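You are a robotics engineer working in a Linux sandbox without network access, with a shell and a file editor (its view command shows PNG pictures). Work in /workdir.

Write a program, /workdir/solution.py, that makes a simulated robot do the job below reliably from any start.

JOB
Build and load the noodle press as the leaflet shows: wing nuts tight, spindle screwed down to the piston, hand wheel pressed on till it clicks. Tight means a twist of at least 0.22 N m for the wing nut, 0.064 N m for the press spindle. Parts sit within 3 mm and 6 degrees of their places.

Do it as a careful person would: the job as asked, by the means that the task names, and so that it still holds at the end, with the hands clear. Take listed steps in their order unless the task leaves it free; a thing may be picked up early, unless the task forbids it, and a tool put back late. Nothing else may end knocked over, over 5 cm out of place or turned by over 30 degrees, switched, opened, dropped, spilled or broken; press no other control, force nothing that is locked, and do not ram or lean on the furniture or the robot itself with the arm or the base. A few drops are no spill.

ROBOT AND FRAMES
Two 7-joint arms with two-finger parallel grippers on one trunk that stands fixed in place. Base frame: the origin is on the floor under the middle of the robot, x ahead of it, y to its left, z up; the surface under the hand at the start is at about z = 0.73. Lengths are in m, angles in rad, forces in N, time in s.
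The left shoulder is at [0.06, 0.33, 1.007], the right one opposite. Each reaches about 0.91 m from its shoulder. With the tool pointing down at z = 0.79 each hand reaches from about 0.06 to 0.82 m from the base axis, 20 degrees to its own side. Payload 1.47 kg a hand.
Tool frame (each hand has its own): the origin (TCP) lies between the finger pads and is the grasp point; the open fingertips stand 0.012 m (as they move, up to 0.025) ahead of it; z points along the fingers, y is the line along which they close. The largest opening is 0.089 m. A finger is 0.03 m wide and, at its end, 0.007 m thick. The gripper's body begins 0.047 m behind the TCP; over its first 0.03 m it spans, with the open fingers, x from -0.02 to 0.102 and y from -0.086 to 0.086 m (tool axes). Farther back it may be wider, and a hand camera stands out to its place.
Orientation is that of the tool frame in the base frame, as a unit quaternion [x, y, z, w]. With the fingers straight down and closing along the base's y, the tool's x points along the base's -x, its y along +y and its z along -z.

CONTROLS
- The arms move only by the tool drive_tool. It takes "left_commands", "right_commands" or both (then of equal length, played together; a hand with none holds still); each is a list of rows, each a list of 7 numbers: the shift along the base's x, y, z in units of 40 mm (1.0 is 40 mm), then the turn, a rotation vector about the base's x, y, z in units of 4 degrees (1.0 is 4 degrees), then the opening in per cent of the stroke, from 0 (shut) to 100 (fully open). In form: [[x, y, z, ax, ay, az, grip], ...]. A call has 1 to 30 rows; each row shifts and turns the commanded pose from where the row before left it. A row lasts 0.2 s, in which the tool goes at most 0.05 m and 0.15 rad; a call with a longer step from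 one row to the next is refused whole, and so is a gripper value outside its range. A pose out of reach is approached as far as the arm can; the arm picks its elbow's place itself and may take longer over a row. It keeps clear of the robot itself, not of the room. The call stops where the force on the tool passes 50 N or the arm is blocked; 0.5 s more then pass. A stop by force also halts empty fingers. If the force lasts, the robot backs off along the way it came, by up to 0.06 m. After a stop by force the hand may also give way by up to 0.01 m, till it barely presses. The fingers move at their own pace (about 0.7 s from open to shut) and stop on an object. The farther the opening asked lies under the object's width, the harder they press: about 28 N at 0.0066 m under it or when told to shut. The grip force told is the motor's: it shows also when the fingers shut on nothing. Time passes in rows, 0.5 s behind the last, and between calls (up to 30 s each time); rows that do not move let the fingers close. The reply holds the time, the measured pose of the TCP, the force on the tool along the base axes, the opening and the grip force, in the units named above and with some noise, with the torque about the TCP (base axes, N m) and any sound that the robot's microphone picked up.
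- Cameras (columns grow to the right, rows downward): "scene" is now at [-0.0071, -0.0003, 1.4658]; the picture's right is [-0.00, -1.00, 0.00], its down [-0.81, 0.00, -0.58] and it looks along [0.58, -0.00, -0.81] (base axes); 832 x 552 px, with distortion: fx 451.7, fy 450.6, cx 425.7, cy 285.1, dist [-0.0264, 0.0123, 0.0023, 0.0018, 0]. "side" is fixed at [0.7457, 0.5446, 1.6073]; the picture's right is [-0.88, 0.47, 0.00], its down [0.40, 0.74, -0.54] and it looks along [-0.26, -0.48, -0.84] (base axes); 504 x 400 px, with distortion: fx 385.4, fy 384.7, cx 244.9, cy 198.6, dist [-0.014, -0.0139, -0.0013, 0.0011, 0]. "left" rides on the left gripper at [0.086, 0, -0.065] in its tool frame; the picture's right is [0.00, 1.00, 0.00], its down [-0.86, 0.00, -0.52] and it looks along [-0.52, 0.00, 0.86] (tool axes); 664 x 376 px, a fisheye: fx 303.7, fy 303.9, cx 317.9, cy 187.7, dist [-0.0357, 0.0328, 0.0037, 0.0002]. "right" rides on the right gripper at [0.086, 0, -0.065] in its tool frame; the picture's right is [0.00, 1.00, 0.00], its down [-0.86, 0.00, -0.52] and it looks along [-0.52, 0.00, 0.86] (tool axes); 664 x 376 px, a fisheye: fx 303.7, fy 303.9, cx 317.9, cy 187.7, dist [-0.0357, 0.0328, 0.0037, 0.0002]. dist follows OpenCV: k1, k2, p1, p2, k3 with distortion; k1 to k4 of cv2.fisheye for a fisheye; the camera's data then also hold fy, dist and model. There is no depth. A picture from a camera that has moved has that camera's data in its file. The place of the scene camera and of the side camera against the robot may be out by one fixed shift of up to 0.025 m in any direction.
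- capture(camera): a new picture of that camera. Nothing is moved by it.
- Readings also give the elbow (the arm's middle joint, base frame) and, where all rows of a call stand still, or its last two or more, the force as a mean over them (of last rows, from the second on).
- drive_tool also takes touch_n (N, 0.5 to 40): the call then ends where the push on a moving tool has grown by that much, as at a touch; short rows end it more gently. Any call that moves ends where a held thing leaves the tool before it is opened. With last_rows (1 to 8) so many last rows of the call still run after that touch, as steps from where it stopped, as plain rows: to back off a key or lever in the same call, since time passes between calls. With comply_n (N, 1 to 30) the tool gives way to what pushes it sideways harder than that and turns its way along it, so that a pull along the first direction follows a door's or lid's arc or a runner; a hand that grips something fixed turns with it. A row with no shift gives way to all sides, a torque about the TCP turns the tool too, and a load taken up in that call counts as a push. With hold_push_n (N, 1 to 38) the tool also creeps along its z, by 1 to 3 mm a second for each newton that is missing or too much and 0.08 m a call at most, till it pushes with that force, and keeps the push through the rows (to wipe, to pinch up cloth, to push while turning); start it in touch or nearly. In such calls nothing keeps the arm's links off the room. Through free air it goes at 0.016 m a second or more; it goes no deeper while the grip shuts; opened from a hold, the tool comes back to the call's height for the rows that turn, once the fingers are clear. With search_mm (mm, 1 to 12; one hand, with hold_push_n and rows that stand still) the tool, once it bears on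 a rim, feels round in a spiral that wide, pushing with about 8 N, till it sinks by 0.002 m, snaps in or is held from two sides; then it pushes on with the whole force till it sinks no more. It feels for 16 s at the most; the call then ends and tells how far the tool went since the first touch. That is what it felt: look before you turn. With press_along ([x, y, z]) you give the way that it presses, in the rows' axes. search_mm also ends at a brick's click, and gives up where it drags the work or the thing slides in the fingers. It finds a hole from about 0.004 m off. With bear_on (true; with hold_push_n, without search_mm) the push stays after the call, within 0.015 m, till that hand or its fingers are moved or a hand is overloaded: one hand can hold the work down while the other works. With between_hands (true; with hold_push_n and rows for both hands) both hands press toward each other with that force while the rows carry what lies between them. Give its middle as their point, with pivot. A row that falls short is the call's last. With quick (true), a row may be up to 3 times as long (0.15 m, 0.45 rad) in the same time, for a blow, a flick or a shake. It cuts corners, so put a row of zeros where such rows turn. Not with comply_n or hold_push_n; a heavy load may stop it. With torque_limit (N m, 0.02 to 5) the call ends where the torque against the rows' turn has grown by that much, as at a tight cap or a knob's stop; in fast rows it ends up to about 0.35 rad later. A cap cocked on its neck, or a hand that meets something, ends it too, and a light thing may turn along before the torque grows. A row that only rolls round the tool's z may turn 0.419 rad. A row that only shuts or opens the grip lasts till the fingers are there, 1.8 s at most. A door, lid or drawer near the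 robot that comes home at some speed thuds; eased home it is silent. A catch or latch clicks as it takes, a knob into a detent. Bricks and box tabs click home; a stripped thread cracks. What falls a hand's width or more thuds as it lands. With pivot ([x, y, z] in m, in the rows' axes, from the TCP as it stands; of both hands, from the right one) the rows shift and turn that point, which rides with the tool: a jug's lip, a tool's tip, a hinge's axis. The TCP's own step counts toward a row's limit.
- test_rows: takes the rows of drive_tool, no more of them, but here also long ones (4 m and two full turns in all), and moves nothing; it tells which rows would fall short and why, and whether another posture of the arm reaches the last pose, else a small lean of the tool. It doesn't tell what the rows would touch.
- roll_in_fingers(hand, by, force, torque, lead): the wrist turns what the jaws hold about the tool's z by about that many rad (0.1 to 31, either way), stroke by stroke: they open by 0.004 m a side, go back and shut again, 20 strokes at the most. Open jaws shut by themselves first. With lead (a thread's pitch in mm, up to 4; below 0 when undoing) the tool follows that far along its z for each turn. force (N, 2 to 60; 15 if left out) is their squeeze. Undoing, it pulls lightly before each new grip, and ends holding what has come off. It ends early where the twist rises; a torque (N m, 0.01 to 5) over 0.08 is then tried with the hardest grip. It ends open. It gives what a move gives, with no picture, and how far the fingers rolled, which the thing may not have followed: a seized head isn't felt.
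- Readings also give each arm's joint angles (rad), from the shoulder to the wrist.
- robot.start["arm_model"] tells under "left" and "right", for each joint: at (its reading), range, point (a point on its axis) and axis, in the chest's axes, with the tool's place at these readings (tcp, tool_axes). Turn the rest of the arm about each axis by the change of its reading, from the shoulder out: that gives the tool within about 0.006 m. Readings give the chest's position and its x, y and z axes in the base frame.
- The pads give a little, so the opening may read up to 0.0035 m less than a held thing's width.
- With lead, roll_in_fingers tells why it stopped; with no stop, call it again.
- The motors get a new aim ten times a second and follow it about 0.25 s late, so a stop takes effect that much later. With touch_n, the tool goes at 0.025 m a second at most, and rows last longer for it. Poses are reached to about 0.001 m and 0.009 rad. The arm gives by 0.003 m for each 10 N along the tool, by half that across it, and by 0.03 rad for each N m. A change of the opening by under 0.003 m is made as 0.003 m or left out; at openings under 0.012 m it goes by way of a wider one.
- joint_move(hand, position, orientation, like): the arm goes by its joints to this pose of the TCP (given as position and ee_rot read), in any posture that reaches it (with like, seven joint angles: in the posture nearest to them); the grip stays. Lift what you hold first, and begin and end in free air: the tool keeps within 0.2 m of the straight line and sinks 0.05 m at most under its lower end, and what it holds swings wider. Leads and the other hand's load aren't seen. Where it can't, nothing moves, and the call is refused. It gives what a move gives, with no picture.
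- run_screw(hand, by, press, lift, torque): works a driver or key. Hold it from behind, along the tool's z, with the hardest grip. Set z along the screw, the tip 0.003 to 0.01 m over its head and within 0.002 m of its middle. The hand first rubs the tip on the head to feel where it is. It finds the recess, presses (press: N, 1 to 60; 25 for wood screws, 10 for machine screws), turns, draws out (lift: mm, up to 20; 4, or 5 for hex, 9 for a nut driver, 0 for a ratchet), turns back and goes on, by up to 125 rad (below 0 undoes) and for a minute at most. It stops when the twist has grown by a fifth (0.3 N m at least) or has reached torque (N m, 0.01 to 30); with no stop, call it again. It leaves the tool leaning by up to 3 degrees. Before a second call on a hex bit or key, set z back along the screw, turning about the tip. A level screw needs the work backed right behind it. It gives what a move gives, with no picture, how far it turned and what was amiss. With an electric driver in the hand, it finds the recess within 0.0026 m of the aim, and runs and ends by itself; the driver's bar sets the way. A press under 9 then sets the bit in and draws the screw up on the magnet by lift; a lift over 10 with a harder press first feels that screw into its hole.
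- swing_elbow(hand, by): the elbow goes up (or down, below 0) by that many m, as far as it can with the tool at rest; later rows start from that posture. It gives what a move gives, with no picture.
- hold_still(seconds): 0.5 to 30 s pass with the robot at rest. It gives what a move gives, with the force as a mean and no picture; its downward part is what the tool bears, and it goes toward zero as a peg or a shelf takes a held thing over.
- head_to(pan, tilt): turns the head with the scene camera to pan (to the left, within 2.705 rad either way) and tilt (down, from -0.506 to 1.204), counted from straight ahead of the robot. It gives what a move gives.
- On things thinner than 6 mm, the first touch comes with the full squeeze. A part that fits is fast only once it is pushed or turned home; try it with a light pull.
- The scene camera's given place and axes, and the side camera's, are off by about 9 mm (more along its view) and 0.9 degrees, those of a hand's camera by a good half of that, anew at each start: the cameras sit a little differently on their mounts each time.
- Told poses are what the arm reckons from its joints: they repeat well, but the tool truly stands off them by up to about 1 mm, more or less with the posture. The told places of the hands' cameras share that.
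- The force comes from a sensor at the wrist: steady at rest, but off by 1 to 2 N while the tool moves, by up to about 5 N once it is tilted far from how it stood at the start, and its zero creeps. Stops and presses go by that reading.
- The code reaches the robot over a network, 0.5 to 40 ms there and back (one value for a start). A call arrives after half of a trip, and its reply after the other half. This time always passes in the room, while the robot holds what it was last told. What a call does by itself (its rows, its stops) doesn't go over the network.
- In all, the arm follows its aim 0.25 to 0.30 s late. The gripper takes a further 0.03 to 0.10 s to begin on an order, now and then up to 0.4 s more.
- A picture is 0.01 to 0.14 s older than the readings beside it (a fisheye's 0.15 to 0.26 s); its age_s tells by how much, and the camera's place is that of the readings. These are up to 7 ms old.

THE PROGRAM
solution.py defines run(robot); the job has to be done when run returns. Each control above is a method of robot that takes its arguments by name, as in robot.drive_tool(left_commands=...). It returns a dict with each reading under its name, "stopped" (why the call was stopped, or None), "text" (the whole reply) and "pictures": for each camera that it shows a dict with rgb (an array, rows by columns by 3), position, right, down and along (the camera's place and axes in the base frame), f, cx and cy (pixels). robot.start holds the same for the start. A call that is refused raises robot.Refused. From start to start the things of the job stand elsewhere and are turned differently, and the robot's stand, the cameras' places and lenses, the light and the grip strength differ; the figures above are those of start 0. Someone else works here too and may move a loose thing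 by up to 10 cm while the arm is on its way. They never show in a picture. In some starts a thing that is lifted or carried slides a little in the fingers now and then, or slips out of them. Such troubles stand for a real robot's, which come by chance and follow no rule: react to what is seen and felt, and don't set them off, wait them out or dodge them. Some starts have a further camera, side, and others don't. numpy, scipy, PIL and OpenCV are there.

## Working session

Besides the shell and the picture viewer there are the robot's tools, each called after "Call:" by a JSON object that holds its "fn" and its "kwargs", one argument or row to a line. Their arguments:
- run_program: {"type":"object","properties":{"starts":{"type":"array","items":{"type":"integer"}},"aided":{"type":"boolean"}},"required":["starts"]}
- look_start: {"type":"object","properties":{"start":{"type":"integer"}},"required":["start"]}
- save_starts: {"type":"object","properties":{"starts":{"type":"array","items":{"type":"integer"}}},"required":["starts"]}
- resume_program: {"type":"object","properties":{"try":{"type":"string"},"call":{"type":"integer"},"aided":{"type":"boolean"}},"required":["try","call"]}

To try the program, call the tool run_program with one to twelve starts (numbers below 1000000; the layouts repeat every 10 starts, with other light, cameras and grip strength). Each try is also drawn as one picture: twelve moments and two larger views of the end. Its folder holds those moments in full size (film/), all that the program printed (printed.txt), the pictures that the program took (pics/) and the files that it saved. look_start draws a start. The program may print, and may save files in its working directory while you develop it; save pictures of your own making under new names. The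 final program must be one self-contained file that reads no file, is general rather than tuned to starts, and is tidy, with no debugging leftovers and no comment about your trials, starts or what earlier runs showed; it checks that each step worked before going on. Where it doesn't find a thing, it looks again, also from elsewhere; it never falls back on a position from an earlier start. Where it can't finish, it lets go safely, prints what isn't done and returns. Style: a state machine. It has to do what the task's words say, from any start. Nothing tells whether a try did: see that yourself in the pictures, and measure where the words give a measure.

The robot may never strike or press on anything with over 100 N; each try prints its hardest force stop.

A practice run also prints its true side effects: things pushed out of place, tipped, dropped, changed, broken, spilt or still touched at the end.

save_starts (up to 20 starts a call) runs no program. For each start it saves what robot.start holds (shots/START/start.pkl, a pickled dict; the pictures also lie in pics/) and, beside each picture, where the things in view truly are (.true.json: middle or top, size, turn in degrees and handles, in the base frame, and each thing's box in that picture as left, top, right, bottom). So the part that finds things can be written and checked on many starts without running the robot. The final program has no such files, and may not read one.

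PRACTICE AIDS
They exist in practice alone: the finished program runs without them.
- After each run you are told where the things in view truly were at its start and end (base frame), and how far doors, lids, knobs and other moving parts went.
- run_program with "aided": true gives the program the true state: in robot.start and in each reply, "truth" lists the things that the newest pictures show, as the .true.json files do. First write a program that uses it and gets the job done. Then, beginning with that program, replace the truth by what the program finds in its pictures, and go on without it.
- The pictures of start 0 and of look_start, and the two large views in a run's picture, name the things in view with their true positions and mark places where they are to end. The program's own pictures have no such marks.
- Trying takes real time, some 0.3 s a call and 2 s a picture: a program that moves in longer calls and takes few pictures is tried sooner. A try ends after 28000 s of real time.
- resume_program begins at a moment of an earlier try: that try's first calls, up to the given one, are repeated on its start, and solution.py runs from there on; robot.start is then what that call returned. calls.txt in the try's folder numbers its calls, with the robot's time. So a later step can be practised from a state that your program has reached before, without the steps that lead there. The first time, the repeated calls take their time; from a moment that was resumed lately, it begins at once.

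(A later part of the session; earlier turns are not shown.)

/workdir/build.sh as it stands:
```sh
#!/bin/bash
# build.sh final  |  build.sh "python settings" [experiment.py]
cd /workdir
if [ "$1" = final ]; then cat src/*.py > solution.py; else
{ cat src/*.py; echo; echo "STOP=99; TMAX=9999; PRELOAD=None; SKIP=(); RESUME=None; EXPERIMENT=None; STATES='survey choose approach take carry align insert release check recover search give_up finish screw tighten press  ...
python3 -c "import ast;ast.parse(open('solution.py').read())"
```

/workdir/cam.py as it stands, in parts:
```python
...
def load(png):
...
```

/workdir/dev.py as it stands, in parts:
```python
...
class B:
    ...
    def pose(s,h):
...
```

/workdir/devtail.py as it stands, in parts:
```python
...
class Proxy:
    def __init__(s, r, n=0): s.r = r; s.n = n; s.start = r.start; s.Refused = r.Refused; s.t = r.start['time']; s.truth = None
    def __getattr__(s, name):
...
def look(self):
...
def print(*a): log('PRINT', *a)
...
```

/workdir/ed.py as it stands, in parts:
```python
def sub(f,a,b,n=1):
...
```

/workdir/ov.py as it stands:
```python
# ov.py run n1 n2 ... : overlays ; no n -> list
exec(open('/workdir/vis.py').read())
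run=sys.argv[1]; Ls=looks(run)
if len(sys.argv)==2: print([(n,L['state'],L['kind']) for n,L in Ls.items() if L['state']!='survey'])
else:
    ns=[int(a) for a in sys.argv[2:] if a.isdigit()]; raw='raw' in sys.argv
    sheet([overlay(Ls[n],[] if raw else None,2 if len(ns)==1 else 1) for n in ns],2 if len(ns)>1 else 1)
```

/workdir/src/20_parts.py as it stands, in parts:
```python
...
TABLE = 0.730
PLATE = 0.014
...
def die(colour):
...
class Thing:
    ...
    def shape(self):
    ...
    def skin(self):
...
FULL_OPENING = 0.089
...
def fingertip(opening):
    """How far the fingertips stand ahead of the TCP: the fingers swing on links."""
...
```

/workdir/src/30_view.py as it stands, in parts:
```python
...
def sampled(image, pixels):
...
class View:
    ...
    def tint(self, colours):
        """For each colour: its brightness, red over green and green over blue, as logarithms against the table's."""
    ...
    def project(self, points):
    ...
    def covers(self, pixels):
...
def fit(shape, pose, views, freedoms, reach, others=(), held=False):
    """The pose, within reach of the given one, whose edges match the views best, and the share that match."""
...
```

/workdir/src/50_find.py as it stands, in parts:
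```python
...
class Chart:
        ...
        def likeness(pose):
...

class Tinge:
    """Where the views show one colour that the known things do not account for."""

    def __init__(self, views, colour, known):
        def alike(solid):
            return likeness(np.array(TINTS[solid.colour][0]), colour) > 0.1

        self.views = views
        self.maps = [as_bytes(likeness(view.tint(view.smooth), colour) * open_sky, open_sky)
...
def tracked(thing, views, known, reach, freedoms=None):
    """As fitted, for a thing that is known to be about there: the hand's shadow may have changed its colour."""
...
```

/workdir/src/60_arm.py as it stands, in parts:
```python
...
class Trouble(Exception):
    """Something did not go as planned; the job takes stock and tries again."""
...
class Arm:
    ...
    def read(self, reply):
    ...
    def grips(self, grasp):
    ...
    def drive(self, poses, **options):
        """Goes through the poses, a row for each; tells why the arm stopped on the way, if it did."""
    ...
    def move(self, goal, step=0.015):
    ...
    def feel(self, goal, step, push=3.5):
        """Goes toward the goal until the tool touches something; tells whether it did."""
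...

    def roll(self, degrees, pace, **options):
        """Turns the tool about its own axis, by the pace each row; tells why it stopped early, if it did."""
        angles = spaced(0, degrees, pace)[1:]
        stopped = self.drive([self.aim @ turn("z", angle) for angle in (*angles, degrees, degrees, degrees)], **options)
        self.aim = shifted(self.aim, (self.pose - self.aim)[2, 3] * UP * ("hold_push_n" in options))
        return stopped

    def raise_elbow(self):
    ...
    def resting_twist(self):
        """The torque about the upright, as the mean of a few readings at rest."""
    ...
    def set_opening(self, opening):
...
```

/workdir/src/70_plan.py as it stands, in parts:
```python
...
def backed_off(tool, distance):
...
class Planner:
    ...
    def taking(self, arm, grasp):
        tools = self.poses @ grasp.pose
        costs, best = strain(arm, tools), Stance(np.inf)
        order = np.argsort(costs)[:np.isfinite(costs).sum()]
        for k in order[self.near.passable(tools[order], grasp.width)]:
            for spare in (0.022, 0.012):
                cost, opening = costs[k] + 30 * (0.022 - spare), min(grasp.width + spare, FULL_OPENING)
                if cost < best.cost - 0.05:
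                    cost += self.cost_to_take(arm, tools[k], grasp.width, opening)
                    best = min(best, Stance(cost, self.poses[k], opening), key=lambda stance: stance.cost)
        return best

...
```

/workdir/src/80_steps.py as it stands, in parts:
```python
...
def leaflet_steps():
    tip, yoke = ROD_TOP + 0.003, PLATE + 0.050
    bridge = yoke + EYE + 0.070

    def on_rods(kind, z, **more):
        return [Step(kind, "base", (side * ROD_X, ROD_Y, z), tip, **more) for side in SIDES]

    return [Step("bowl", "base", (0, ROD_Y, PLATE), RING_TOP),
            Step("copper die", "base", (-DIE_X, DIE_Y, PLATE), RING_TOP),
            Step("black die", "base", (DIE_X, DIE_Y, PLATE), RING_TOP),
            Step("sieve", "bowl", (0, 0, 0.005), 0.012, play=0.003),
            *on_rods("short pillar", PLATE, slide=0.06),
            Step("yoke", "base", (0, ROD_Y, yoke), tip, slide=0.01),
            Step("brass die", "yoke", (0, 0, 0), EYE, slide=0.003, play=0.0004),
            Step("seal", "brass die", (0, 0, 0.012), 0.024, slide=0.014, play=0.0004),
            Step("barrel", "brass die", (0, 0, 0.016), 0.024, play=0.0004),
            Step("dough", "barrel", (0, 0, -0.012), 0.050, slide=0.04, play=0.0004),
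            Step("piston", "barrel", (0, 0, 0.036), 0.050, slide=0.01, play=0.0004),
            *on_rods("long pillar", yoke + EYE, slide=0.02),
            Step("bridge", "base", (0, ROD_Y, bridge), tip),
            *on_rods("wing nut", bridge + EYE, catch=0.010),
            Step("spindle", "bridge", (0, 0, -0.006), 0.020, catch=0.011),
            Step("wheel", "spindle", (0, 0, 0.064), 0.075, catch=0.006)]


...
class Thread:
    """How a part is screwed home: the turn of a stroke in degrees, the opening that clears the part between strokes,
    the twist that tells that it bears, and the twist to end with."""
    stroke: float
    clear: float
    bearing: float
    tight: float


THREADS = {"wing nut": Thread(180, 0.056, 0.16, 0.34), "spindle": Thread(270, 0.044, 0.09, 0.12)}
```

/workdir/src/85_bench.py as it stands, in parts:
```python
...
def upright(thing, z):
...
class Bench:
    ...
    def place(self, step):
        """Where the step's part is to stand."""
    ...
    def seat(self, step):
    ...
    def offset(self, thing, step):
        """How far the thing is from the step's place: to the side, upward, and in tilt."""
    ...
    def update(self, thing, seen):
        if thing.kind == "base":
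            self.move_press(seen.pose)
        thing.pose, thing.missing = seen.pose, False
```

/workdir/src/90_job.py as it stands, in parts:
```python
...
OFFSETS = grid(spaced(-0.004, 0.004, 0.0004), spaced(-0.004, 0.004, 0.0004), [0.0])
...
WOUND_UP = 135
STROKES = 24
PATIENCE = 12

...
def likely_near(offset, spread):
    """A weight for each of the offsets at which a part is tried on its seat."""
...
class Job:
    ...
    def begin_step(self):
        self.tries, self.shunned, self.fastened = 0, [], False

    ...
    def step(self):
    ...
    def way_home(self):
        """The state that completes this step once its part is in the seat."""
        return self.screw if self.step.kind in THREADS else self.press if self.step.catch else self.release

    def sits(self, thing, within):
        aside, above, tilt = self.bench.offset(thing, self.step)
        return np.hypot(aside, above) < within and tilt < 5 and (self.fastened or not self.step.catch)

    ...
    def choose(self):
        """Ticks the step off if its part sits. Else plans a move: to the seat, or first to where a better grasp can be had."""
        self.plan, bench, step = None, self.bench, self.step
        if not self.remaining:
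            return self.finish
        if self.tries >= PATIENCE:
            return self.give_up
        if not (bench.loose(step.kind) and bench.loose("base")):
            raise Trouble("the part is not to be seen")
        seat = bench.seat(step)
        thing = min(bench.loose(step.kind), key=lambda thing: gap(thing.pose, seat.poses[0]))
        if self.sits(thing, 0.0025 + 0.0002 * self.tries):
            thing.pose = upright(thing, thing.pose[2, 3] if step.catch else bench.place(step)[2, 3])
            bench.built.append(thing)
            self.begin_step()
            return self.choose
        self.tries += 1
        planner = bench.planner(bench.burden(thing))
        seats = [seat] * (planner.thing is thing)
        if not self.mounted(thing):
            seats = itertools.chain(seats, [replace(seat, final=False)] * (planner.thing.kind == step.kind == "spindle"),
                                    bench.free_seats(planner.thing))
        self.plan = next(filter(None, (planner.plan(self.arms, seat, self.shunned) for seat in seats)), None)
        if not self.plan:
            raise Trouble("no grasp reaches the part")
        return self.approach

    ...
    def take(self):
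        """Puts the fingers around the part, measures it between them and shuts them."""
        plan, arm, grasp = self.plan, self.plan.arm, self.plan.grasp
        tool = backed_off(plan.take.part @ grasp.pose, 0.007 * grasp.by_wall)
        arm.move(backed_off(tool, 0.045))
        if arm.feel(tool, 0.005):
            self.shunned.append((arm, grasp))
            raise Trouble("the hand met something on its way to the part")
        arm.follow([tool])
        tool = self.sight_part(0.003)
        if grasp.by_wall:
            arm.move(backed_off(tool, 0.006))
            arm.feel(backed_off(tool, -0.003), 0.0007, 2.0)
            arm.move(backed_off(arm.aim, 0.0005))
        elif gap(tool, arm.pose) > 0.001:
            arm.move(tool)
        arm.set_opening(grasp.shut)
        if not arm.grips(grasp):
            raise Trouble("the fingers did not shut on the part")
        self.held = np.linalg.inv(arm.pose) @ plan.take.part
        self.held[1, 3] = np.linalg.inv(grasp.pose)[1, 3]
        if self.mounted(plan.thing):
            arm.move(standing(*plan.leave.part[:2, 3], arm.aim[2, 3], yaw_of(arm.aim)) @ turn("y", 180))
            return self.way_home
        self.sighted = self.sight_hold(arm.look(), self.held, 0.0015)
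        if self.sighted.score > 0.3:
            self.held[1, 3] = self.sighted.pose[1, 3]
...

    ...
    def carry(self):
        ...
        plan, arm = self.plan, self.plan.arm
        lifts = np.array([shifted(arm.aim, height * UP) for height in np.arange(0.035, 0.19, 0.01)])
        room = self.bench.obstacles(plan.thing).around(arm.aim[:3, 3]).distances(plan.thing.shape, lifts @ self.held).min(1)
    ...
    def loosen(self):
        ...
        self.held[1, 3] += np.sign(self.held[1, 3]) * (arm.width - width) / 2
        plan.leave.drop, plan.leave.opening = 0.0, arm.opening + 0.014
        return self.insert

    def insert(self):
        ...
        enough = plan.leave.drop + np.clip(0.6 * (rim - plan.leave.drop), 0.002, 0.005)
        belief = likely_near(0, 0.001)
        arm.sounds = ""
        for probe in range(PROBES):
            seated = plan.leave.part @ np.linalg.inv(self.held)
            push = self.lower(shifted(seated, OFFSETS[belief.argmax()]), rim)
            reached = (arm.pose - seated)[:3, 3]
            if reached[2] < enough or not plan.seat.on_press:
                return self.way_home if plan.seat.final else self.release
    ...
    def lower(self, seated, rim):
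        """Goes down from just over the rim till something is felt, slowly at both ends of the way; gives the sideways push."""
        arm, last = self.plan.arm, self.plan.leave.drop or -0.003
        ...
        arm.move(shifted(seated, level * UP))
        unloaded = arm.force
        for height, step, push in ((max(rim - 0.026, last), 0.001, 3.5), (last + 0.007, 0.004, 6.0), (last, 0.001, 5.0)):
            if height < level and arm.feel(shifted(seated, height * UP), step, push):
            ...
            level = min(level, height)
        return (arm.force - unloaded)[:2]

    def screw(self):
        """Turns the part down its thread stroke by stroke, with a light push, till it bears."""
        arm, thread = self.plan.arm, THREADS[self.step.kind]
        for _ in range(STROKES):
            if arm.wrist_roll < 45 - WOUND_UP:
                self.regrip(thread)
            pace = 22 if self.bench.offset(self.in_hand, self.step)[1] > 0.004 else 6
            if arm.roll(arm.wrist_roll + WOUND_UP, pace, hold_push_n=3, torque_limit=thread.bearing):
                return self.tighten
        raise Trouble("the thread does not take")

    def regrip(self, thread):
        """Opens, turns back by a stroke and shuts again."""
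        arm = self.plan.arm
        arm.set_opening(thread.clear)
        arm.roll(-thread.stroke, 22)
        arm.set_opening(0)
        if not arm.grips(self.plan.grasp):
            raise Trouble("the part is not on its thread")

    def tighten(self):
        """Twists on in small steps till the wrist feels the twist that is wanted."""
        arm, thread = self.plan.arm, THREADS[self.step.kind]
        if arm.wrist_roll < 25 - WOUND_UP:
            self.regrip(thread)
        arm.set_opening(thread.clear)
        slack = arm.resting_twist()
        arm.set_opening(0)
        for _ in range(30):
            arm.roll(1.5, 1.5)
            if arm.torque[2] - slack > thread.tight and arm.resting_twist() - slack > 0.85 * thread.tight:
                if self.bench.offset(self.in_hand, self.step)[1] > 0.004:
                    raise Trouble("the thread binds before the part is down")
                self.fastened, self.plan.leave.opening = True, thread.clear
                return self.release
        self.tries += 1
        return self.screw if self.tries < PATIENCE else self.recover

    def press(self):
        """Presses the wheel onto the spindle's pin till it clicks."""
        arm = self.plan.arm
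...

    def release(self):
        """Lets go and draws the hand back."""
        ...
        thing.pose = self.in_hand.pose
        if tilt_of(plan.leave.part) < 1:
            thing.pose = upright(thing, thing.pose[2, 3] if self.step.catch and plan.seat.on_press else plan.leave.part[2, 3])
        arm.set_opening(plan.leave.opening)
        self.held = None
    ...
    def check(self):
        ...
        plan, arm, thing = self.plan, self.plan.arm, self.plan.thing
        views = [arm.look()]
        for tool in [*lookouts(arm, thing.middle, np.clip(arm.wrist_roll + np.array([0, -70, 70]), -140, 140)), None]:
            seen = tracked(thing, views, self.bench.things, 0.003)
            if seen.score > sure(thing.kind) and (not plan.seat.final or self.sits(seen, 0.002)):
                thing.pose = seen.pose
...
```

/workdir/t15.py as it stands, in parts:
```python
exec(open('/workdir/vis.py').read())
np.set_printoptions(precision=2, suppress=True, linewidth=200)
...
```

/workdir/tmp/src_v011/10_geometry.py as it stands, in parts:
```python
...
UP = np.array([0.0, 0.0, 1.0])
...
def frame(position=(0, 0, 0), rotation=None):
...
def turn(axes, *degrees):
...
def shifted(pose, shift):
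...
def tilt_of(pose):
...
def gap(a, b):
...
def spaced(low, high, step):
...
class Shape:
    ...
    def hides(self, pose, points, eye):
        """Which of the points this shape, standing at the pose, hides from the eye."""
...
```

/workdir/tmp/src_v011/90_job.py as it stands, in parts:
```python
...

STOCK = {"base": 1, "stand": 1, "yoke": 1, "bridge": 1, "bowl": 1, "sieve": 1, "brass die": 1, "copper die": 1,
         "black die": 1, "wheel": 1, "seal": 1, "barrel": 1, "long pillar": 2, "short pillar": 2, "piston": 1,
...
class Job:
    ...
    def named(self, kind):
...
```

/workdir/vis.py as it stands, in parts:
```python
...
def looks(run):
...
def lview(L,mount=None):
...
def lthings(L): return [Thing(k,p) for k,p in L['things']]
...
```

View /workdir/tmp/a.png

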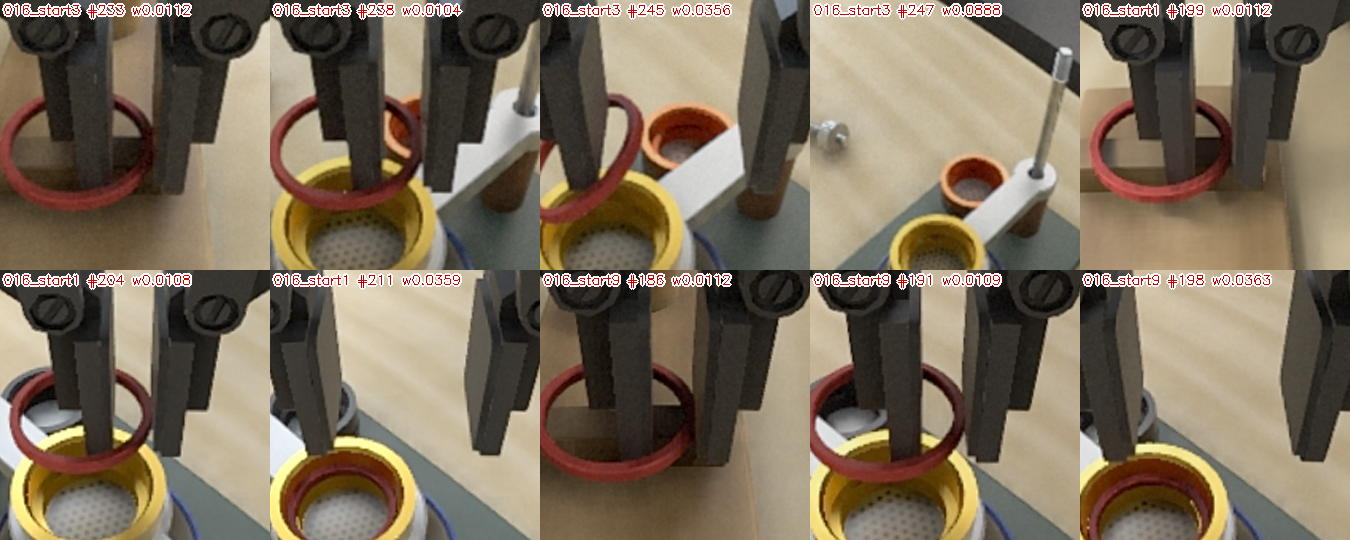

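```bash
cd /workdir && cp -r src tmp/src_v016 && cat ed.py && python3 - <<'E'
from ed import sub
# --- threads
sub('80','''    """How a part is screwed home: the turn of a stroke in degrees, the opening that clears the part between strokes,
    the twist that tells that it bears, and the twist to end with."""
    stroke: float
    clear: float
    bearing: float
    tight: float


THREADS = {"wing nut": Thread(180, 0.056, 0.16, 0.34), "spindle": Thread(270, 0.044, 0.09, 0.12)}''',
'''    """How a part is screwed home. In degrees: the whole turn, that of a stroke and that of a row. The height of the
    fingertips over the part's place, and the opening that clears it. The twists at which it bears and is tight."""
    whole: float
    stroke: float
    pace: float
    tips: float
    clear: float
    bearing: float
    tight: float


THREADS = {"wing nut": Thread(2100, 180, 22, 0.0045, 0.056, 0.15, 0.42),
           "spindle": Thread(1400, 270, 12, 0.0510, 0.044, 0.09, 0.16)}''')
sub('80','catch=0.010)','catch=0.008)')
sub('80','catch=0.011)','catch=0.008)')
sub('80','catch=0.006)','catch=0.004)')
sub('60','''    def roll(self, degrees, pace, **options):
        """Turns the tool about its own axis, by the pace each row; tells why it stopped early, if it did."""
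        angles = spaced(0, degrees, pace)[1:]
        stopped = self.drive([self.aim @ turn("z", angle) for angle in (*angles, degrees, degrees, degrees)], **options)
        self.aim = shifted(self.aim, (self.pose - self.aim)[2, 3] * UP * ("hold_push_n" in options))
        return stopped
''','''    def roll(self, degrees, pace, advance=0.0, **options):
        """Turns the tool about its own axis and moves it along it; tells why it stopped early, if it did."""
        shares = (*spaced(0, 1, pace / abs(degrees))[1:], 1, 1)
        return self.drive([self.aim @ frame(share * advance * UP) @ turn("z", share * degrees) for share in shares], **options)
''')
s=open('src/90_job.py').read()
a=s.index('    def screw(self):'); b=s.index('    def release(self):')
s=s[:a]+'''    def screw(self):
        """Turns the part down its thread stroke by stroke, with a light push, till it bears."""
        arm, thread = self.plan.arm, THREADS[self.step.kind]
        while self.turned < 2 * thread.whole:
            if arm.wrist_roll < 45 - WOUND_UP:
                self.regrip(thread)
            before = arm.wrist_roll
            stopped = arm.roll(before + WOUND_UP, thread.pace, 0.0015, torque_limit=thread.bearing)
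            self.turned += before - arm.wrist_roll
            if stopped and self.turned < 0.6 * thread.whole:
                raise Trouble("the thread binds before the part is down")
            if stopped:
                return self.tighten
        raise Trouble("the thread does not take")

    def regrip(self, thread):
        """Opens, turns back by a stroke and shuts again, at the height from which the part is driven home."""
        arm, grasp = self.plan.arm, self.plan.grasp
        height = self.bench.place(self.step)[2, 3] + thread.tips + fingertip(grasp.width)
        arm.set_opening(thread.clear)
        arm.roll(-thread.stroke, 22, arm.aim[2, 3] - height)
        arm.set_opening(0)
        if not arm.grips(grasp):
            raise Trouble("the part is not on its thread")

    def tighten(self):
        """Twists on in small steps till the wrist feels the twist that is wanted."""
        plan, arm, thread = self.plan, self.plan.arm, THREADS[self.step.kind]
        arm.set_opening(thread.clear)
        slack = arm.resting_twist()
        arm.set_opening(0)
        if arm.wrist_roll < 30 - WOUND_UP:
            self.regrip(thread)
        for _ in range(20):
            arm.roll(2.5, 2.5)
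            if arm.torque[2] - slack > thread.tight and arm.resting_twist() - slack > 0.85 * thread.tight:
                self.fastened, plan.leave.opening = True, thread.clear
                return self.release
        self.tries += 1
        return self.screw if self.tries < PATIENCE else self.recover

    def press(self):
        """Presses the wheel onto the spindle's pin till it clicks."""
        arm = self.plan.arm
        for push in (22, 28, 34):
            if "click" not in arm.sounds:
                arm.feel(shifted(arm.aim, -0.036 * UP), 0.002, push)
        if "click" not in arm.sounds:
            raise Trouble("the wheel does not click")
        self.fastened = True
        return self.release

    def wipe(self):
        """Wipes the seal off the inner finger against the die's wall, till it is seen to lie in the die."""
        plan, arm, thing = self.plan, self.plan.arm, self.plan.thing
        seated, opening = arm.aim, arm.opening
        thing.pose, self.held = self.bench.place(self.step), None
        for spread in (0.022, 0.025, 0.028):
            arm.set_opening(opening)
            if gap(arm.aim, seated) > 0.01:
                arm.move(backed_off(seated, 0.03))
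                arm.feel(seated, 0.001)
            arm.set_opening(opening + spread)
            arm.set_opening(opening + 0.011)
            arm.move(backed_off(seated, 0.05), 0.008)
            if lines(thing, self.bench.named(self.step.receiver), arm.look()):
                return self.choose
        raise Trouble("the seal does not stay in the die")

'''+s[b:]
open('src/90_job.py','w').write(s)
sub('90','STROKES = 24\n','')
sub('90','self.tries, self.shunned, self.fastened = 0, [], False','self.tries, self.shunned, self.turned, self.fastened = 0, [], 0.0, False')
sub('90','''        return self.screw if self.step.kind in THREADS else self.press if self.step.catch else self.release
''','''        return {"wing nut": self.screw, "spindle": self.screw, "wheel": self.press, "seal": self.wipe}.get(self.step.kind, self.release)
''')
sub('90','''    def sits(self, thing, within):
        aside, above, tilt = self.bench.offset(thing, self.step)
        return np.hypot(aside, above) < within and tilt < 5''','''    def sits(self, thing):
        aside, above, tilt = self.bench.offset(thing, self.step)
        return np.hypot(aside, above) < 0.003 and tilt < 5''')
sub('90','self.sits(thing, 0.0025 + 0.0002 * self.tries)','self.sits(thing)')
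sub('90','self.sits(seen, 0.002)','self.sits(seen)')
sub('90','''            thing.pose = upright(thing, thing.pose[2, 3] if step.catch else bench.place(step)[2, 3])''','''            thing.pose = upright(thing, bench.place(step)[2, 3])''')
sub('90','''        if tilt_of(plan.leave.part) < 1:
            thing.pose = upright(thing, thing.pose[2, 3] if self.step.catch and plan.seat.on_press else plan.leave.part[2, 3])
''','''        if tilt_of(plan.leave.part) < 1:
            thing.pose = upright(thing, plan.leave.part[2, 3] - self.fastened * self.step.catch)
''')
sub('90','''            seen = tracked(thing, views, self.bench.things, 0.003)
''','''            seen = max((tracked(replace(thing, pose=thing.pose @ turn("z", slip)), views, self.bench.things, 0.003)
                        for slip in slips), key=lambda fit: fit.score)
''')
sub('90','''        views = [arm.look()]
        for tool in [*lookouts''','''        views, slips = [arm.look()], range(0, 41, 10) if thing.kind == "wing nut" else [0]
        for tool in [*lookouts''')
sub('90','''        plan.leave.drop, plan.leave.opening = 0.0, arm.opening + 0.014
''','''        plan.leave.drop = 0.0
''')
# --- insertion: lateral push against the reading in free air
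sub('90','''        belief = likely_near(0, 0.001)
        arm.sounds = ""
''','''        belief, unloaded = likely_near(0, 0.001), arm.force
        arm.sounds, self.turned = "", 0.0
''')
sub('90','''            push = self.lower(shifted(seated, OFFSETS[belief.argmax()]), rim)
            reached = (arm.pose - seated)[:3, 3]
''','''            self.lower(shifted(seated, OFFSETS[belief.argmax()]), rim)
            reached, push = (arm.pose - seated)[:3, 3], (arm.force - unloaded)[:2]
''')
sub('90','''slowly at both ends of the way; gives the sideways push."""''','''slowly at both ends of the way."""''')
sub('90','''        unloaded = arm.force
        for height''','''        for height''')
sub('90','''        return (arm.force - unloaded)[:2]
''','')
# --- wall grasp
sub('90','''        if grasp.by_wall:
            arm.move(backed_off(tool, 0.006))
            arm.feel(backed_off(tool, -0.003), 0.0007, 2.0)
            arm.move(backed_off(arm.aim, 0.0005))
        elif''','''        if grasp.by_wall:
            arm.move(backed_off(tool, 0.006))
            arm.feel(backed_off(tool, -0.004), 0.0007, 2.5)
            if arm.pose[2, 3] > tool[2, 3] - 0.0009:
                arm.set_opening(0)
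                arm.set_opening(plan.take.opening)
                arm.feel(backed_off(tool, -0.008), 0.0007, 4.0)
        elif''')
sub('70','''            for spare in (0.022, 0.012):
                cost, opening = costs[k] + 30 * (0.022 - spare), min(grasp.width + spare, FULL_OPENING)''','''            for spare in (0.011,) if grasp.by_wall else (0.022, 0.012):
                cost, opening = costs[k] + 30 * (0.022 - spare), min(grasp.width + spare, FULL_OPENING)''')
sub('50','''class Tinge:''','''def lines(ring, cup, view):
    """Whether the view shows the ring's colour rather than the cup's where the ring should lie in it."""
    points = ring.skin[ring.shape.skin[:, 2] > ring.shape.high[2] - 0.0005]
    pixels = view.project(points)
    tints = view.tint(sampled(view.smooth, pixels)[view.covers(pixels) & ~cup.shape.hides(cup.pose, points, view.eye)])
    own, other = (likeness(tints, thing.shape.solids[0].colour) for thing in (ring, cup))
    return len(tints) > 10 and (own > other).mean() > 0.5


class Tinge:''')
sub('85','''        thing.pose, thing.missing = seen.pose, False
''','''        thing.pose, thing.missing = seen.pose, False
        for floor in (TABLE, TABLE + PLATE):
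            if tilt_of(thing.pose) < 4 and abs(thing.pose[2, 3] - floor) < 0.003:
                thing.pose = upright(thing, floor)
''')
E
sed -i "s/loosen divert'/loosen wipe divert'/" build.sh
python3 - <<'E'
exec(open('/workdir/vis.py').read().replace("return len(tints) > 10 and (own > other).mean() > 0.5","XX"))
src=open('/workdir/src/50_find.py').read(); a=src.index('def lines('); exec(src[a:src.index('class Tinge')].replace("len(tints) > 10 and (own > other).mean() > 0.5","f'{len(tints)}:{(own>other).mean():.2f}'"))
for s in range(10):
    Ls=looks(f'016_start{s}'); out=[]
    for kind in ('brass die','seal'):
        for n in [n for n,L in Ls.items() if L['state']=='check' and L['kind']==kind][:6]:
            L=Ls[n]; die=[t for t in lthings(L) if t.kind=='brass die'][0]
            if die.pose[2,3]>0.78: out.append(kind[0]+lines(Thing('seal',shifted(die.pose,0.012*UP)),die,lview(L)))
    print(s,out)
E
sed -n '/^def spaced/,+4p' src/10*
```

```text
def sub(f,a,b,n=1):
    import glob
    f=glob.glob(f'/workdir/src/{f}*')[0] if f.isdigit() else f
    s=open(f).read(); assert a in s,(f,a); open(f,'w').write(s.replace(a,b,n))
0 ['b46:0.00', 's46:0.67', 's46:0.57', 's46:0.72', 's46:0.59']
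1 ['b46:0.00', 's46:0.72', 's46:0.63', 's46:0.76', 's46:0.57']
2 ['b46:0.00', 's40:0.75']
3 ['b47:0.04', 's45:0.20', 's45:0.00', 's45:0.07', 's45:0.00', 's45:0.67']
4 ['b46:0.00']
5 ['b46:0.00', 's0:nan']
6 ['b46:0.02']
7 ['b46:0.00', 's45:0.73']
8 ['b46:0.00']
9 ['b46:0.00', 's46:0.76']
def spaced(low, high, step):
    return np.linspace(low, high, max(2, int(np.ceil(abs(high - low) / step)) + 1))


def grid(*axes):<string>:7: RuntimeWarning: Mean of empty slice.
numpy/_core/_methods.py:144: RuntimeWarning: invalid value encountered in scalar divide
  ret = ret.dtype.type(ret / rcount)
```

```bash
cd /workdir && python3 - <<'E'
from ed import sub
sub('50',"(own > other).mean() > 0.5","(own > other).mean() > 0.38")
E
sed -n '347,351p' runs/016_start9/calls.txt | cut -c1-150; (python3 mock.py 9 2>&1 | tail -5); ./build.sh "RESUME=['016_start9']; TMAX=900"
```

```text
347 718.6 s drive_tool
348 721.2 s drive_tool
349 721.2 s capture
350 728.3 s drive_tool
351 733.1 s drive_tool
  File "<string>", line 1601, in run
  File "<string>", line 1931, in wipe
  File "<string>", line 733, in lines
AttributeError: 'V' object has no attribute 'project'
9 built 8 sim 350 cpu 21
```

```bash
cd /workdir && cat mock.py | cut -c1-220
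```

```text
# mock.py layouts... : the state machine against a kinematic stand-in (no pictures)
import glob,pickle,sys,time,traceback
exec(''.join(open(f).read() for f in sorted(glob.glob('/workdir/src/*.py'))))
class Fake:
    class Refused(Exception): pass
    def __init__(s):
        s.start=pickle.load(open('shots/0/start.pkl','rb')); s.r=dict(s.start); s.t=0; s.tz=0
        s.p={h:frame(s.r[h+'_position'],Rotation.from_quat(s.r[h+'_ee_rot']).as_matrix()) for h in('left','right')}
    def drive_tool(s,left_commands=None,right_commands=None,**o):
        h='left' if left_commands else 'right'; rows=left_commands or right_commands; stopped=None; text=''; arm=J.arms[h=='right']
        for r in rows:
            d=np.array(r[:3])*.04; w=np.radians(np.array(r[3:6])*4)
            roll=np.linalg.norm(np.cross(w,s.p[h][:3,2]))<0.01 and np.linalg.norm(d)<0.002
            assert np.linalg.norm(d)<=0.05 and np.linalg.norm(w)<=(0.419 if roll else 0.15),(d,w)
            s.p[h]=twisted(s.p[h],np.r_[d,w]); s.t+=0.2*max(1,np.linalg.norm(d)/0.005 if 'touch_n' in o else 1)
            if arm.stretch(s.p[h])>0.649: print('  STRETCH',J.now,arm.stretch(s.p[h]))
            if 'torque_limit' in o:
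                s.p[h][2,3]-=0.003*np.linalg.norm(w)/6.283
                if J.bench.offset(replace(J.plan.thing,pose=s.p[h]@J.held),J.step)[1]<0: stopped='torque'; break
            elif J.now=='tighten' and np.linalg.norm(w)>0: s.tz+=0.05
        if J.now!='tighten': s.tz=0
        if J.now=='press': text='heard: click'; s.p[h][2,3]+=0.011
        s.t+=0.5; w=r[6]*0.00089; f=0
        if J.plan and w<J.plan.grasp.width-0.001: w,f=J.plan.grasp.shut or J.plan.grasp.width,28
        q=list(s.r[h+'_joint angles']); q[2]=0; q[6]=arm.side*arm.posture(s.p[h])[6]
        if abs(q[6])>3.0: print('  ROLL',J.now,q[6])
        s.r=dict(s.r,**{h+'_position':s.p[h][:3,3].tolist(),h+'_ee_rot':Rotation.from_matrix(s.p[h][:3,:3]).as_quat(),h+'_width':w,h+'_finger_force':f,h+'_torque':[0,0,s.tz],h+'_joint angles':q},stopped=stopped,text=text
        return s.r
    def joint_move(s,**k): return s.r
class V:
    def __init__(s,arm): s.tool=arm.pose
    def hide(s,t): pass
Arm.look=lambda s:V(s)
def fitted(thing,*a,**k): return replace(thing,score=0.7)
def fit(shape,pose,*a,**k): return pose,0.7
Bench.take_stock=lambda *a:None
for n in 'survey choose approach take carry align insert release check recover search give_up finish screw tighten press loosen divert'.split():
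    def w(n=n,f=getattr(Job,n)):
        def g(s): s.now=n; return f(s)
        return g
    setattr(Job,n,w())
Job.survey=lambda s:s.give_up
for i in map(int,sys.argv[1:]):
    t0=time.time(); F=Fake(); J=Job(F); d=pickle.load(open(f'tmp/pre_{i}.pkl','rb')); J.bench.things=[Thing(k,p) for k,p in d['things']]; J.bench.clutter=d['clutter']
    try: J.run(J.choose)
    except Exception: traceback.print_exc()
    print(i,'built',len(J.bench.built),'sim',round(F.t),'cpu',round(time.time()-t0),flush=True)
```

```bash
cd /workdir && python3 - <<'E'
from ed import sub
sub('mock.py','''                s.p[h][2,3]-=0.003*np.linalg.norm(w)/6.283
                if J.bench.offset(replace(J.plan.thing,pose=s.p[h]@J.held),J.step)[1]<0: stopped='torque'; break''','''                if J.turned>THREADS[J.step.kind].whole: stopped='torque'; break''')
sub('mock.py',"if J.now=='press': text='heard: click'; s.p[h][2,3]+=0.011","if J.now=='press': text='heard: click'; s.p[h][2,3]+=0.030; stopped='force on the tool'")
sub('mock.py',"Bench.take_stock=","lines=lambda *a:True\nBench.take_stock=")
sub('mock.py',"loosen divert","loosen wipe divert")
E
python3 mock.py 9 2>&1 | tail -5
```

```text
9 built 19 sim 1047 cpu 56
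```

Call:
{"fn": "resume_program", "kwargs": {
  "try": "016_start9",
  "call": 349,
  "aided": true
}}

```text
start 9: the program crashed; ended at 721 s after 0 calls; force stops 0; side effects: none; picture: runs/017_start9/film.png
truly, at the start (base frame, m): noodle press base middle [0.568, -0.02, 0.818], turned -90.0 degrees; noodle bowl middle [0.378, 0.286, 0.744], turned 107.0 degrees; bamboo sieve middle [0.779, 0.362, 0.749], turned -104.0 degrees; short pillar middle [0.479, 0.203, 0.755], turned -131.0 degrees; long pillar middle [0.509, 0.315, 0.765], turned 85.0 degrees; short pillar middle [0.609, 0.367, 0.755], turned -19.0 degrees; long pillar middle [0.584, 0.217, 0.765], turned 164.0 degrees; ring yoke middle [0.692, -0.029, 0.736], turned -93.0 degrees; press bridge middle [0.763, -0.023, 0.74], turned -88.0 degrees; brass die middle [0.469, -0.237, 0.742], turned -79.0 degrees; copper die middle [0.383, -0.208, 0.742], turned 80.0 degrees; black die middle [0.408, -0.326, 0.742], turned -164.0 degrees; red seal middle [0.732, -0.232, 0.756], turned -84.0 degrees; brass barrel middle [0.61, 0.283, 0.755], turned -163.0 degrees; rice dough middle [0.7, 0.122, 0.754], turned -136.0 degrees; wooden piston middle [0.4, 0.077, 0.742], turned 6.0 degrees
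truly, at the end (base frame, m): noodle press base middle [0.568, -0.02, 0.818], turned -90.0 degrees; noodle bowl middle [0.581, -0.018, 0.758], turned -117.0 degrees; bamboo sieve middle [0.582, -0.019, 0.767], turned -165.0 degrees; short pillar middle [0.581, 0.075, 0.769], turned -170.0 degrees; long pillar middle [0.581, -0.114, 0.841], turned -6.0 degrees; short pillar middle [0.581, -0.114, 0.769], turned 17.0 degrees; long pillar middle [0.581, 0.076, 0.841], turned 150.0 degrees; ring yoke middle [0.581, -0.02, 0.8], turned 90.0 degrees; press bridge middle [0.581, -0.02, 0.886], turned -90.0 degrees; brass die middle [0.581, -0.02, 0.806], turned -64.0 degrees; copper die middle [0.536, 0.068, 0.756], turned 125.0 degrees; black die middle [0.535, -0.109, 0.756], turned 135.0 degrees; red seal middle [0.581, -0.019, 0.808], turned -132.0 degrees; brass barrel middle [0.582, -0.02, 0.835], turned 137.0 degrees; rice dough middle [0.582, -0.018, 0.822], turned -152.0 degrees; wooden piston middle [0.582, -0.02, 0.858], turned 2.0 degrees
Traceback (most recent call last):
  File "solution.py", line 2113, in run
    JOB = job = Job(Proxy(robot)); job.now = ''
                ~~~^^^^^^^^^^^^^^
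  File "solution.py", line 1588, in __init__
    self.arms = [Arm(robot, "left", 1), Arm(robot, "right", -1)]
                                        ~~~^^^^^^^^^^^^^^^^^^^^
  File "solution.py", line 918, in __init__
    picture = robot.start["pictures"][name]
              ~~~~~~~~~~~~~~~~~~~~~~~^^^^^^
KeyError: 'right'
```

```bash
cd /workdir && python3 - <<'E'
from ed import sub
sub('devtail.py',"s.start = r.start;","s.start = dict(r.start, pictures=pickle.load(open('/workdir/shots/0/start.pkl', 'rb'))['pictures']) if RESUME else r.start;")
E
./build.sh "RESUME=['016_start9']; TMAX=900"
```

```text
(no output)
```

Call:
{"fn": "resume_program", "kwargs": {
  "try": "016_start9",
  "call": 349,
  "aided": true
}}

```text
start 9: the program ran to its end; ended at 1556 s after 463 calls; force stops 0; side effects: none; picture: runs/018_start9/film.png
truly, at the start (base frame, m): noodle press base middle [0.568, -0.02, 0.818], turned -90.0 degrees; noodle bowl middle [0.378, 0.286, 0.744], turned 107.0 degrees; bamboo sieve middle [0.779, 0.362, 0.749], turned -104.0 degrees; short pillar middle [0.479, 0.203, 0.755], turned -131.0 degrees; long pillar middle [0.509, 0.315, 0.765], turned 85.0 degrees; short pillar middle [0.609, 0.367, 0.755], turned -19.0 degrees; long pillar middle [0.584, 0.217, 0.765], turned 164.0 degrees; ring yoke middle [0.692, -0.029, 0.736], turned -93.0 degrees; press bridge middle [0.763, -0.023, 0.74], turned -88.0 degrees; brass die middle [0.469, -0.237, 0.742], turned -79.0 degrees; copper die middle [0.383, -0.208, 0.742], turned 80.0 degrees; black die middle [0.408, -0.326, 0.742], turned -164.0 degrees; red seal middle [0.732, -0.232, 0.756], turned -84.0 degrees; brass barrel middle [0.61, 0.283, 0.755], turned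 -163.0 degrees; rice dough middle [0.7, 0.122, 0.754], turned -136.0 degrees; wooden piston middle [0.4, 0.077, 0.742], turned 6.0 degrees
truly, at the end (base frame, m): noodle press base middle [0.568, -0.02, 0.818], turned -90.0 degrees; noodle bowl middle [0.58, -0.019, 0.758], turned -118.0 degrees; bamboo sieve middle [0.581, -0.019, 0.767], turned -165.0 degrees; short pillar middle [0.581, 0.075, 0.769], turned -170.0 degrees; long pillar middle [0.581, -0.115, 0.841], turned -7.0 degrees; short pillar middle [0.581, -0.115, 0.769], turned 17.0 degrees; long pillar middle [0.581, 0.075, 0.841], turned 150.0 degrees; ring yoke middle [0.58, -0.021, 0.8], turned 90.0 degrees; press bridge middle [0.581, -0.021, 0.886], turned -90.0 degrees; brass die middle [0.58, -0.02, 0.806], turned -64.0 degrees; copper die middle [0.536, 0.068, 0.756], turned 125.0 degrees; black die middle [0.535, -0.109, 0.756], turned 135.0 degrees; brass barrel middle [0.58, -0.02, 0.835], turned 137.0 degrees; wooden piston middle [0.581, -0.021, 0.858], turned 2.0 degrees; wing nut middle [0.58, -0.115, 0.898], turned -51.0 degrees; wing nut middle [0.581, 0.075, 0.898], turned -39.0 degrees
done 18 t 1556.0 cpu 11 MB 182
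```

```bash
cd /workdir; grep -a "^PRINT" runs/018_start9/log.txt | cut -c7-90 | uniq -c; grep -a -E "^(screw|tighten|release|check|insert|take|press|search) \[1[5-8]\]" runs/018_start9/log.txt | awk '{printf "%s%s%s ",$1,$2,$NF}'; echo; python3 tq.py 018_start9 364 450 | tr '|' '\n' | grep -v "w5[56]" | tr '\n' '|'; echo; grep -a -A3 "^check \[1[5-7]" runs/018_start9/log.txt | grep -a fit | cut -c1-100; grep -a -m1 -A8 "^press" runs/018_start9/log.txt | cut -c1-200
```

```text
      1 wheel: the part does not go into its seat
      4 wheel: the arm fell short
      1 wheel: the part does not go into its seat
      2 wheel: the arm fell short
      1 Not done: wheel
take[15]#352 insert[15]#365 screw[15]#367 tighten[15]#412 release[15]#430 check[15]#432 take[16]#436 insert[16]#448 screw[16]#452 tighten[16]#497 release[16]#514 check[16]#516 take[17]#519 insert[17]#532 release[17]#534 check[17]#536 take[17]#539 screw[17]#546 tighten[17]#567 release[17]#578 check[17]#580 take[18]#583 insert[18]#595 insert[18]#631 release[18]#633 check[18]#635 take[18]#638 insert[18]#650 press[18]#658 insert[18]#667 release[18]#669 check[18]#671 take[18]#674 insert[18]#686 press[18]#699 insert[18]#708 release[18]#710 check[18]#712 take[18]#715 insert[18]#727 insert[18]#763 release[18]#765 check[18]#767 take[18]#770 insert[18]#782 press[18]#795 insert[18]#804 release[18]#806 check[18]#808 
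364 z66.3 F-1 T0 w18.0 q-121 | 366 z41.8 F-1 T0 w18.0 q-124 | 367 z21.9 F1 T1 w18.0 q-124 STOP | 368 z20.5 F-0 T-3 w18.0 q136 | 371 z17.9 F-0 T0 w18.3 q-33 | 372 z16.6 F-0 T3 w18.0 q136 | 375 z18.2 F-0 T-1 w18.0 q-33 | 376 z17.2 F2 T-4 w17.0 q136 | 379 z17.7 F0 T1 w17.0 q-33 | 380 z17.0 F2 T1 w17.0 q136 | 383 z17.9 F-0 T3 w17.0 q-33 | 384 z17.6 F2 T3 w16.7 q136 | 387 z17.9 F0 T1 w17.0 q-32 | 388 z17.4 F2 T3 w16.7 q137 | 391 z17.9 F0 T2 w17.0 q-32 | 392 z17.4 F2 T-2 w16.7 q136 | 395 z18.0 F-0 T1 w16.7 q-33 | 396 z17.5 F2 T0 w16.7 q136 | 399 z17.6 F-0 T0 w16.7 q-33 | 400 z17.2 F2 T-4 w16.7 q136 | 403 z18.3 F-0 T3 w16.7 q-33 | 404 z17.6 F2 T-3 w16.7 q136 | 407 z18.3 F-0 T3 w16.7 q-33 | 408 z17.7 F3 T3 w16.7 q136 | 411 z17.8 F-0 T-1 w16.7 q-33 | 412 z18.2 F1 T-13 w16.7 q77 STOP | 416 z18.1 F-0 T-1 w16.7 q77 | 417 z18.2 F-0 T14 w16.7 q79 | 418 z18.2 F-0 T17 w16.7 q81 | 419 z18.1 F0 T19 w16.7 q83 | 420 z18.1 F0 T23 w16.7 q86 | 421 z18.1 F0 T25 w16.7 q88 | 422 z18.1 F0 T24 w16.7 q90 | 423 z18.1 F-0 T32 w16.7 q93 | 424 z18.1 F0 T32 w16.7 q95 | 425 z18.1 F0 T35 w17.0 q97 | 426 z18.1 F0 T38 w17.0 q100 | 427 z18.1 F0 T41 w17.0 q102 | 428 z18.1 F0 T49 w17.0 q104 | 429 z18.1 F0 T53 w17.0 q104 | 430 z18.1 F0 T38 w17.0 q104 | 434 z-74.0 F0 T0 w40.0 q-89 | 435 z-73.9 F0 T0 w40.0 q-89 | 437 z-98.9 F0 T1 w40.0 q-89 | 438 z-144.0 F0 T1 w40.0 q-89 | 439 z-143.8 F0 T0 w40.0 q-89 | 441 z-144.0 F0 T1 w40.0 q-88 | 442 z-144.0 F0 T0 w18.0 q-88 | 444 z-109.2 F-0 T0 w18.0 q-88 | 445 z80.2 F-0 T0 w18.0 q-132 | 447 z64.9 F-0 T0 w18.0 q-130 | 449 z41.1 F-0 T0 w18.0 q-136 | 450 z31.6 F0 T0 w18.0 q-135 STOP|
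    fit wing nut 0.28 d [ 0.64 -0.99  0.  ] rot [ 0.    0.   10.62] at [0.5809, 0.0746, 0.888]
    fit wing nut 0.22 d [-0.23  0.77  0.  ] rot [ 0.    0.   -4.07] at [0.5797, -0.1145, 0.888]
    fit spindle 0.51 d [-2.21  0.28  1.8 ] rot [ 0.55  1.8  -0.01] at [0.5795, -0.0203, 0.8798]
    fit spindle 0.48 d [-0.41  1.16  0.83] rot [ 1.37 -0.14 -0.01] at [0.5805, -0.019, 0.8708]
press [18] wheel #658
  #659 t1296  r n20 {'touch_n': 22} [0.5814, -0.0205, 0.9591] F [-0.4, 1.7, 0.5] T [-0.18, 0.01, 0.01] w 0.0564 28.2 q [21 27 13 -6  5] stopped in row 11 (right hand): the force on the tool changed by
  #660 t1298  r n20 {'touch_n': 28} [0.5817, -0.0205, 0.9586] F [-1.0, 2.8, -0.1] T [0.04, -0.13, 0.02] w 0.0561 28.2 q [20 27 14 -6  4] stopped in row 12 (right hand): the force on the tool changed b
  #661 t1303  r n20 {'touch_n': 34} [0.5838, -0.0192, 0.9446] F [-4.1, 0.6, 25.7] T [-0.26, 0.11, 0.01] w 0.0555 26.9 q [20 28 13 -7  4] 
  TROUBLE the arm fell short
PRINT wheel: the arm fell short
recover [18] wheel #661
  #662 t1304  r n3  [0.5838, -0.0192, 0.9445] F [-4.14, 0.66, 25.81] T [-0.26, 0.09, 0.01] w 0.0555 25.9 q [20 28 13 -7  4] 
divert [18] wheel #662
```

```bash
cd /workdir && grep -a "heard" runs/018_start9/log.txt | cut -c1-60; python3 lg.py 018_start9 18 0 900 | grep -E "PLAN|TOUCH|TROUBLE|height|fit spindle|\{(22|28|34)\}" | sed -E "s/ q \[[^]]*\]//; s/ T \[[^]]*\]//" | cut -c1-110 | head -44; python3 ov.py 018_start9 | tr ')' '\n' | grep wheel | head -30 | tr -d "\n'" | sed 's/, wheel//g'
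```

```text
  #659 t1296  r n20 {'touch_n': 22} [0.5814, -0.0205, 0.9591
  #665 t1310  r n8  [0.5811, -0.0214, 0.992] F [-0.17, 1.65,
  #700 t1367  r n20 {'touch_n': 22} [0.5819, -0.0203, 0.9594
  #704 t1378  r n9  [0.582, -0.0208, 0.9678] F [-0.28, 1.67,
  #796 t1520  r n20 {'touch_n': 22} [0.5821, -0.02, 0.9592] 
  #802 t1534  r n8  [0.5824, -0.0202, 0.9926] F [-0.65, 1.75
 PLAN wheel F right cost .9 (.8 .0 .0) w .058 lean -0/-0 tip [. . 2.] drop .0 | sw0 r97 s.592 | sw0 r-1 s.567 
  fit spindle .50 d [ .71 -1.73 . ] rot [. . .] at [.5807 -.0213 .87]
 #597 t1199 r n15 {3.5} [.5809 -.0202 .9688] F [.6 1.6 .6] w .058 28.2 TOUCH8
 #599 t1202 r n16 {3.5} [.5796 -.0217 .9706] F [-.3 1.4 .2] w .058 27.5 TOUCH6
 #601 t1206 r n16 {3.5} [.5808 -.0213 .9691] F [.8 1.7 .0] w .058 27.6 TOUCH9
 #603 t1209 r n15 {3.5} [.5793 -.0208 .9705] F [-.1 1.2 .1] w .058 27.7 TOUCH6
 #606 t1212 r n16 {3.5} [.5788 -.0222 .9707] F [-.4 1.1 .2] w .058 28.0 TOUCH7
 #608 t1215 r n16 {3.5} [.5781 -.0209 .9706] F [-.3 1.1 .3] w .058 28.4 TOUCH6
 #610 t1218 r n16 {3.5} [.5776 -.0223 .9707] F [.0 1.0 .2] w .058 28.2 TOUCH6
 #612 t1222 r n15 {3.5} [.5777 -.0237 .9705] F [.0 1.2 .2] w .058 27.7 TOUCH6
 #615 t1225 r n16 {3.5} [.5768 -.0226 .9705] F [-.2 1.5 .3] w .058 28.0 TOUCH7
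 #617 t1228 r n16 {3.5} [.5759 -.0249 .9706] F [.1 1.3 .2] w .058 27.6 TOUCH7
 #619 t1231 r n16 {3.5} [.577 -.0229 .9707] F [.0 1.3 -.1] w .058 27.5 TOUCH6
 #621 t1234 r n15 {3.5} [.5758 -.0237 .9706] F [.0 1.3 .0] w .058 27.6 TOUCH6
 #624 t1238 r n15 {3.5} [.5759 -.0216 .9705] F [.1 1.3 .0] w .058 27.9 TOUCH6
 #626 t1241 r n16 {3.5} [.5776 -.0255 .9708] F [-.1 1.4 .0] w .058 28.2 TOUCH7
 TROUBLE the part does not go into its seat
 #633 t1254 r n10 {3.5} [.3871 -.0198 .7544] F [.4 1.6 -.1] w .058 27.5 TOUCH9
  height wheel .3 drop .0 off [-.24 -.04] calls 2 offset [ 192.96 -203.7   .31]
 PLAN wheel F right cost .8 (.8 .0 .0) w .058 lean -0/-0 tip [. . 2.] drop .0 | sw0 r2 s.375 | sw0 r-1 s.566 c
  fit spindle .53 d [-.05 -.06 . ] rot [. . .] at [.5808 -.0213 .87]
 #652 t1281 r n15 {3.5} [.5806 -.0205 .9684] F [.5 1.6 .1] w .0564 27.5 TOUCH8
 #654 t1285 r n16 {3.5} [.5803 -.0215 .969] F [.9 1.7 -.2] w .0564 28.2 TOUCH8
 #656 t1288 r n16 {3.5} [.5804 -.0215 .9689] F [.6 1.8 .0] w .0564 27.5 TOUCH8
 #658 t1293 r n15 {3.5} [.5813 -.0209 .9608] F [-.1 2.0 -.3] w .0564 27.4 TOUCH14
  height wheel -1.2 drop .0 off [1.41 .15] calls 8 offset [1.46 2.8 .02]
 #659 t1296 r n20 {22} [.5814 -.0205 .9591] F [-.4 1.7 .5] w .0564 28.2 TOUCH11
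 #660 t1298 r n20 {28} [.5817 -.0205 .9586] F [-1.0 2.8 -.1] w .0561 28.2 TOUCH12
 #661 t1303 r n20 {34} [.5838 -.0192 .9446] F [-4.1 .6 25.7] w .0555 26.9 
 TROUBLE the arm fell short
 TROUBLE the arm fell short
 #669 t1318 r n11 {3.5} [.3878 -.0193 .7522] F [-.3 1.7 -.1] w .0555 26.4 TOUCH11
  height wheel -1.8 drop .0 off [.52 .27] calls 2 offset [ 192.22 -205.8   .25]
 PLAN wheel F right cost .8 (.8 .0 .0) w .058 lean -0/-0 tip [. . 2.] drop .0 | sw0 r2 s.374 | sw0 r-1 s.566 c
  fit spindle .54 d [.06 .15 . ] rot [. . .] at [.5807 -.0212 .87]
 #688 t1346 r n16 {3.5} [.5812 -.0203 .9685] F [.2 1.7 .4] w .0561 27.6 TOUCH8
 #690 t1349 r n15 {3.5} [.5791 -.0217 .9702] F [-.4 1.3 -.1] w .0561 28.5 TOUCH6
 #692 t1352 r n15 {3.5} [.581 -.0207 .9687] F [1.0 2.2 -.4] w .0561 27.5 TOUCH7
 #694 t1356 r n16 {3.5} [.5805 -.0215 .9693] F [.4 2.1 .2] w .0561 28.0 TOUCH7
 #697 t1359 r n16 {3.5} [.5816 -.0208 .9684] F [.1 2.2 -.3] w .0561 28.1 TOUCH8
 #699 t1364 r n16 {3.5} [.5823 -.0208 .9608] F [-.3 1.9 -.2] w .0561 27.9 TOUCH15
  height wheel -.9 drop .0 off [2.2 .32] calls 13 offset [2.25 3.1 .24]
 #700 t1367 r n20 {22} [.5819 -.0203 .9594] F [-2.9 .9 .7] w .0561 27.6 TOUCH10
 #701 t1370 r n20 {28} [.582 -.0203 .959] F [-1.3 1.9 .0] w .0561 27.2 TOUCH12
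, (583, approach, (587, take, (590, take, (593, carry, (595, carry, (604, insert, (613, insert, (622, insert, (631, carry, (636, check, (638, approach, (642, take, (645, take, (648, carry, (650, carry, (667, carry, (672, check, (674, approach, (678, take, (681, take, (684, carry, (686, carry, (695, insert, (708, carry, (713, check, (715, approach, (719, take, (722, take, (725, carry, (727, carry
```

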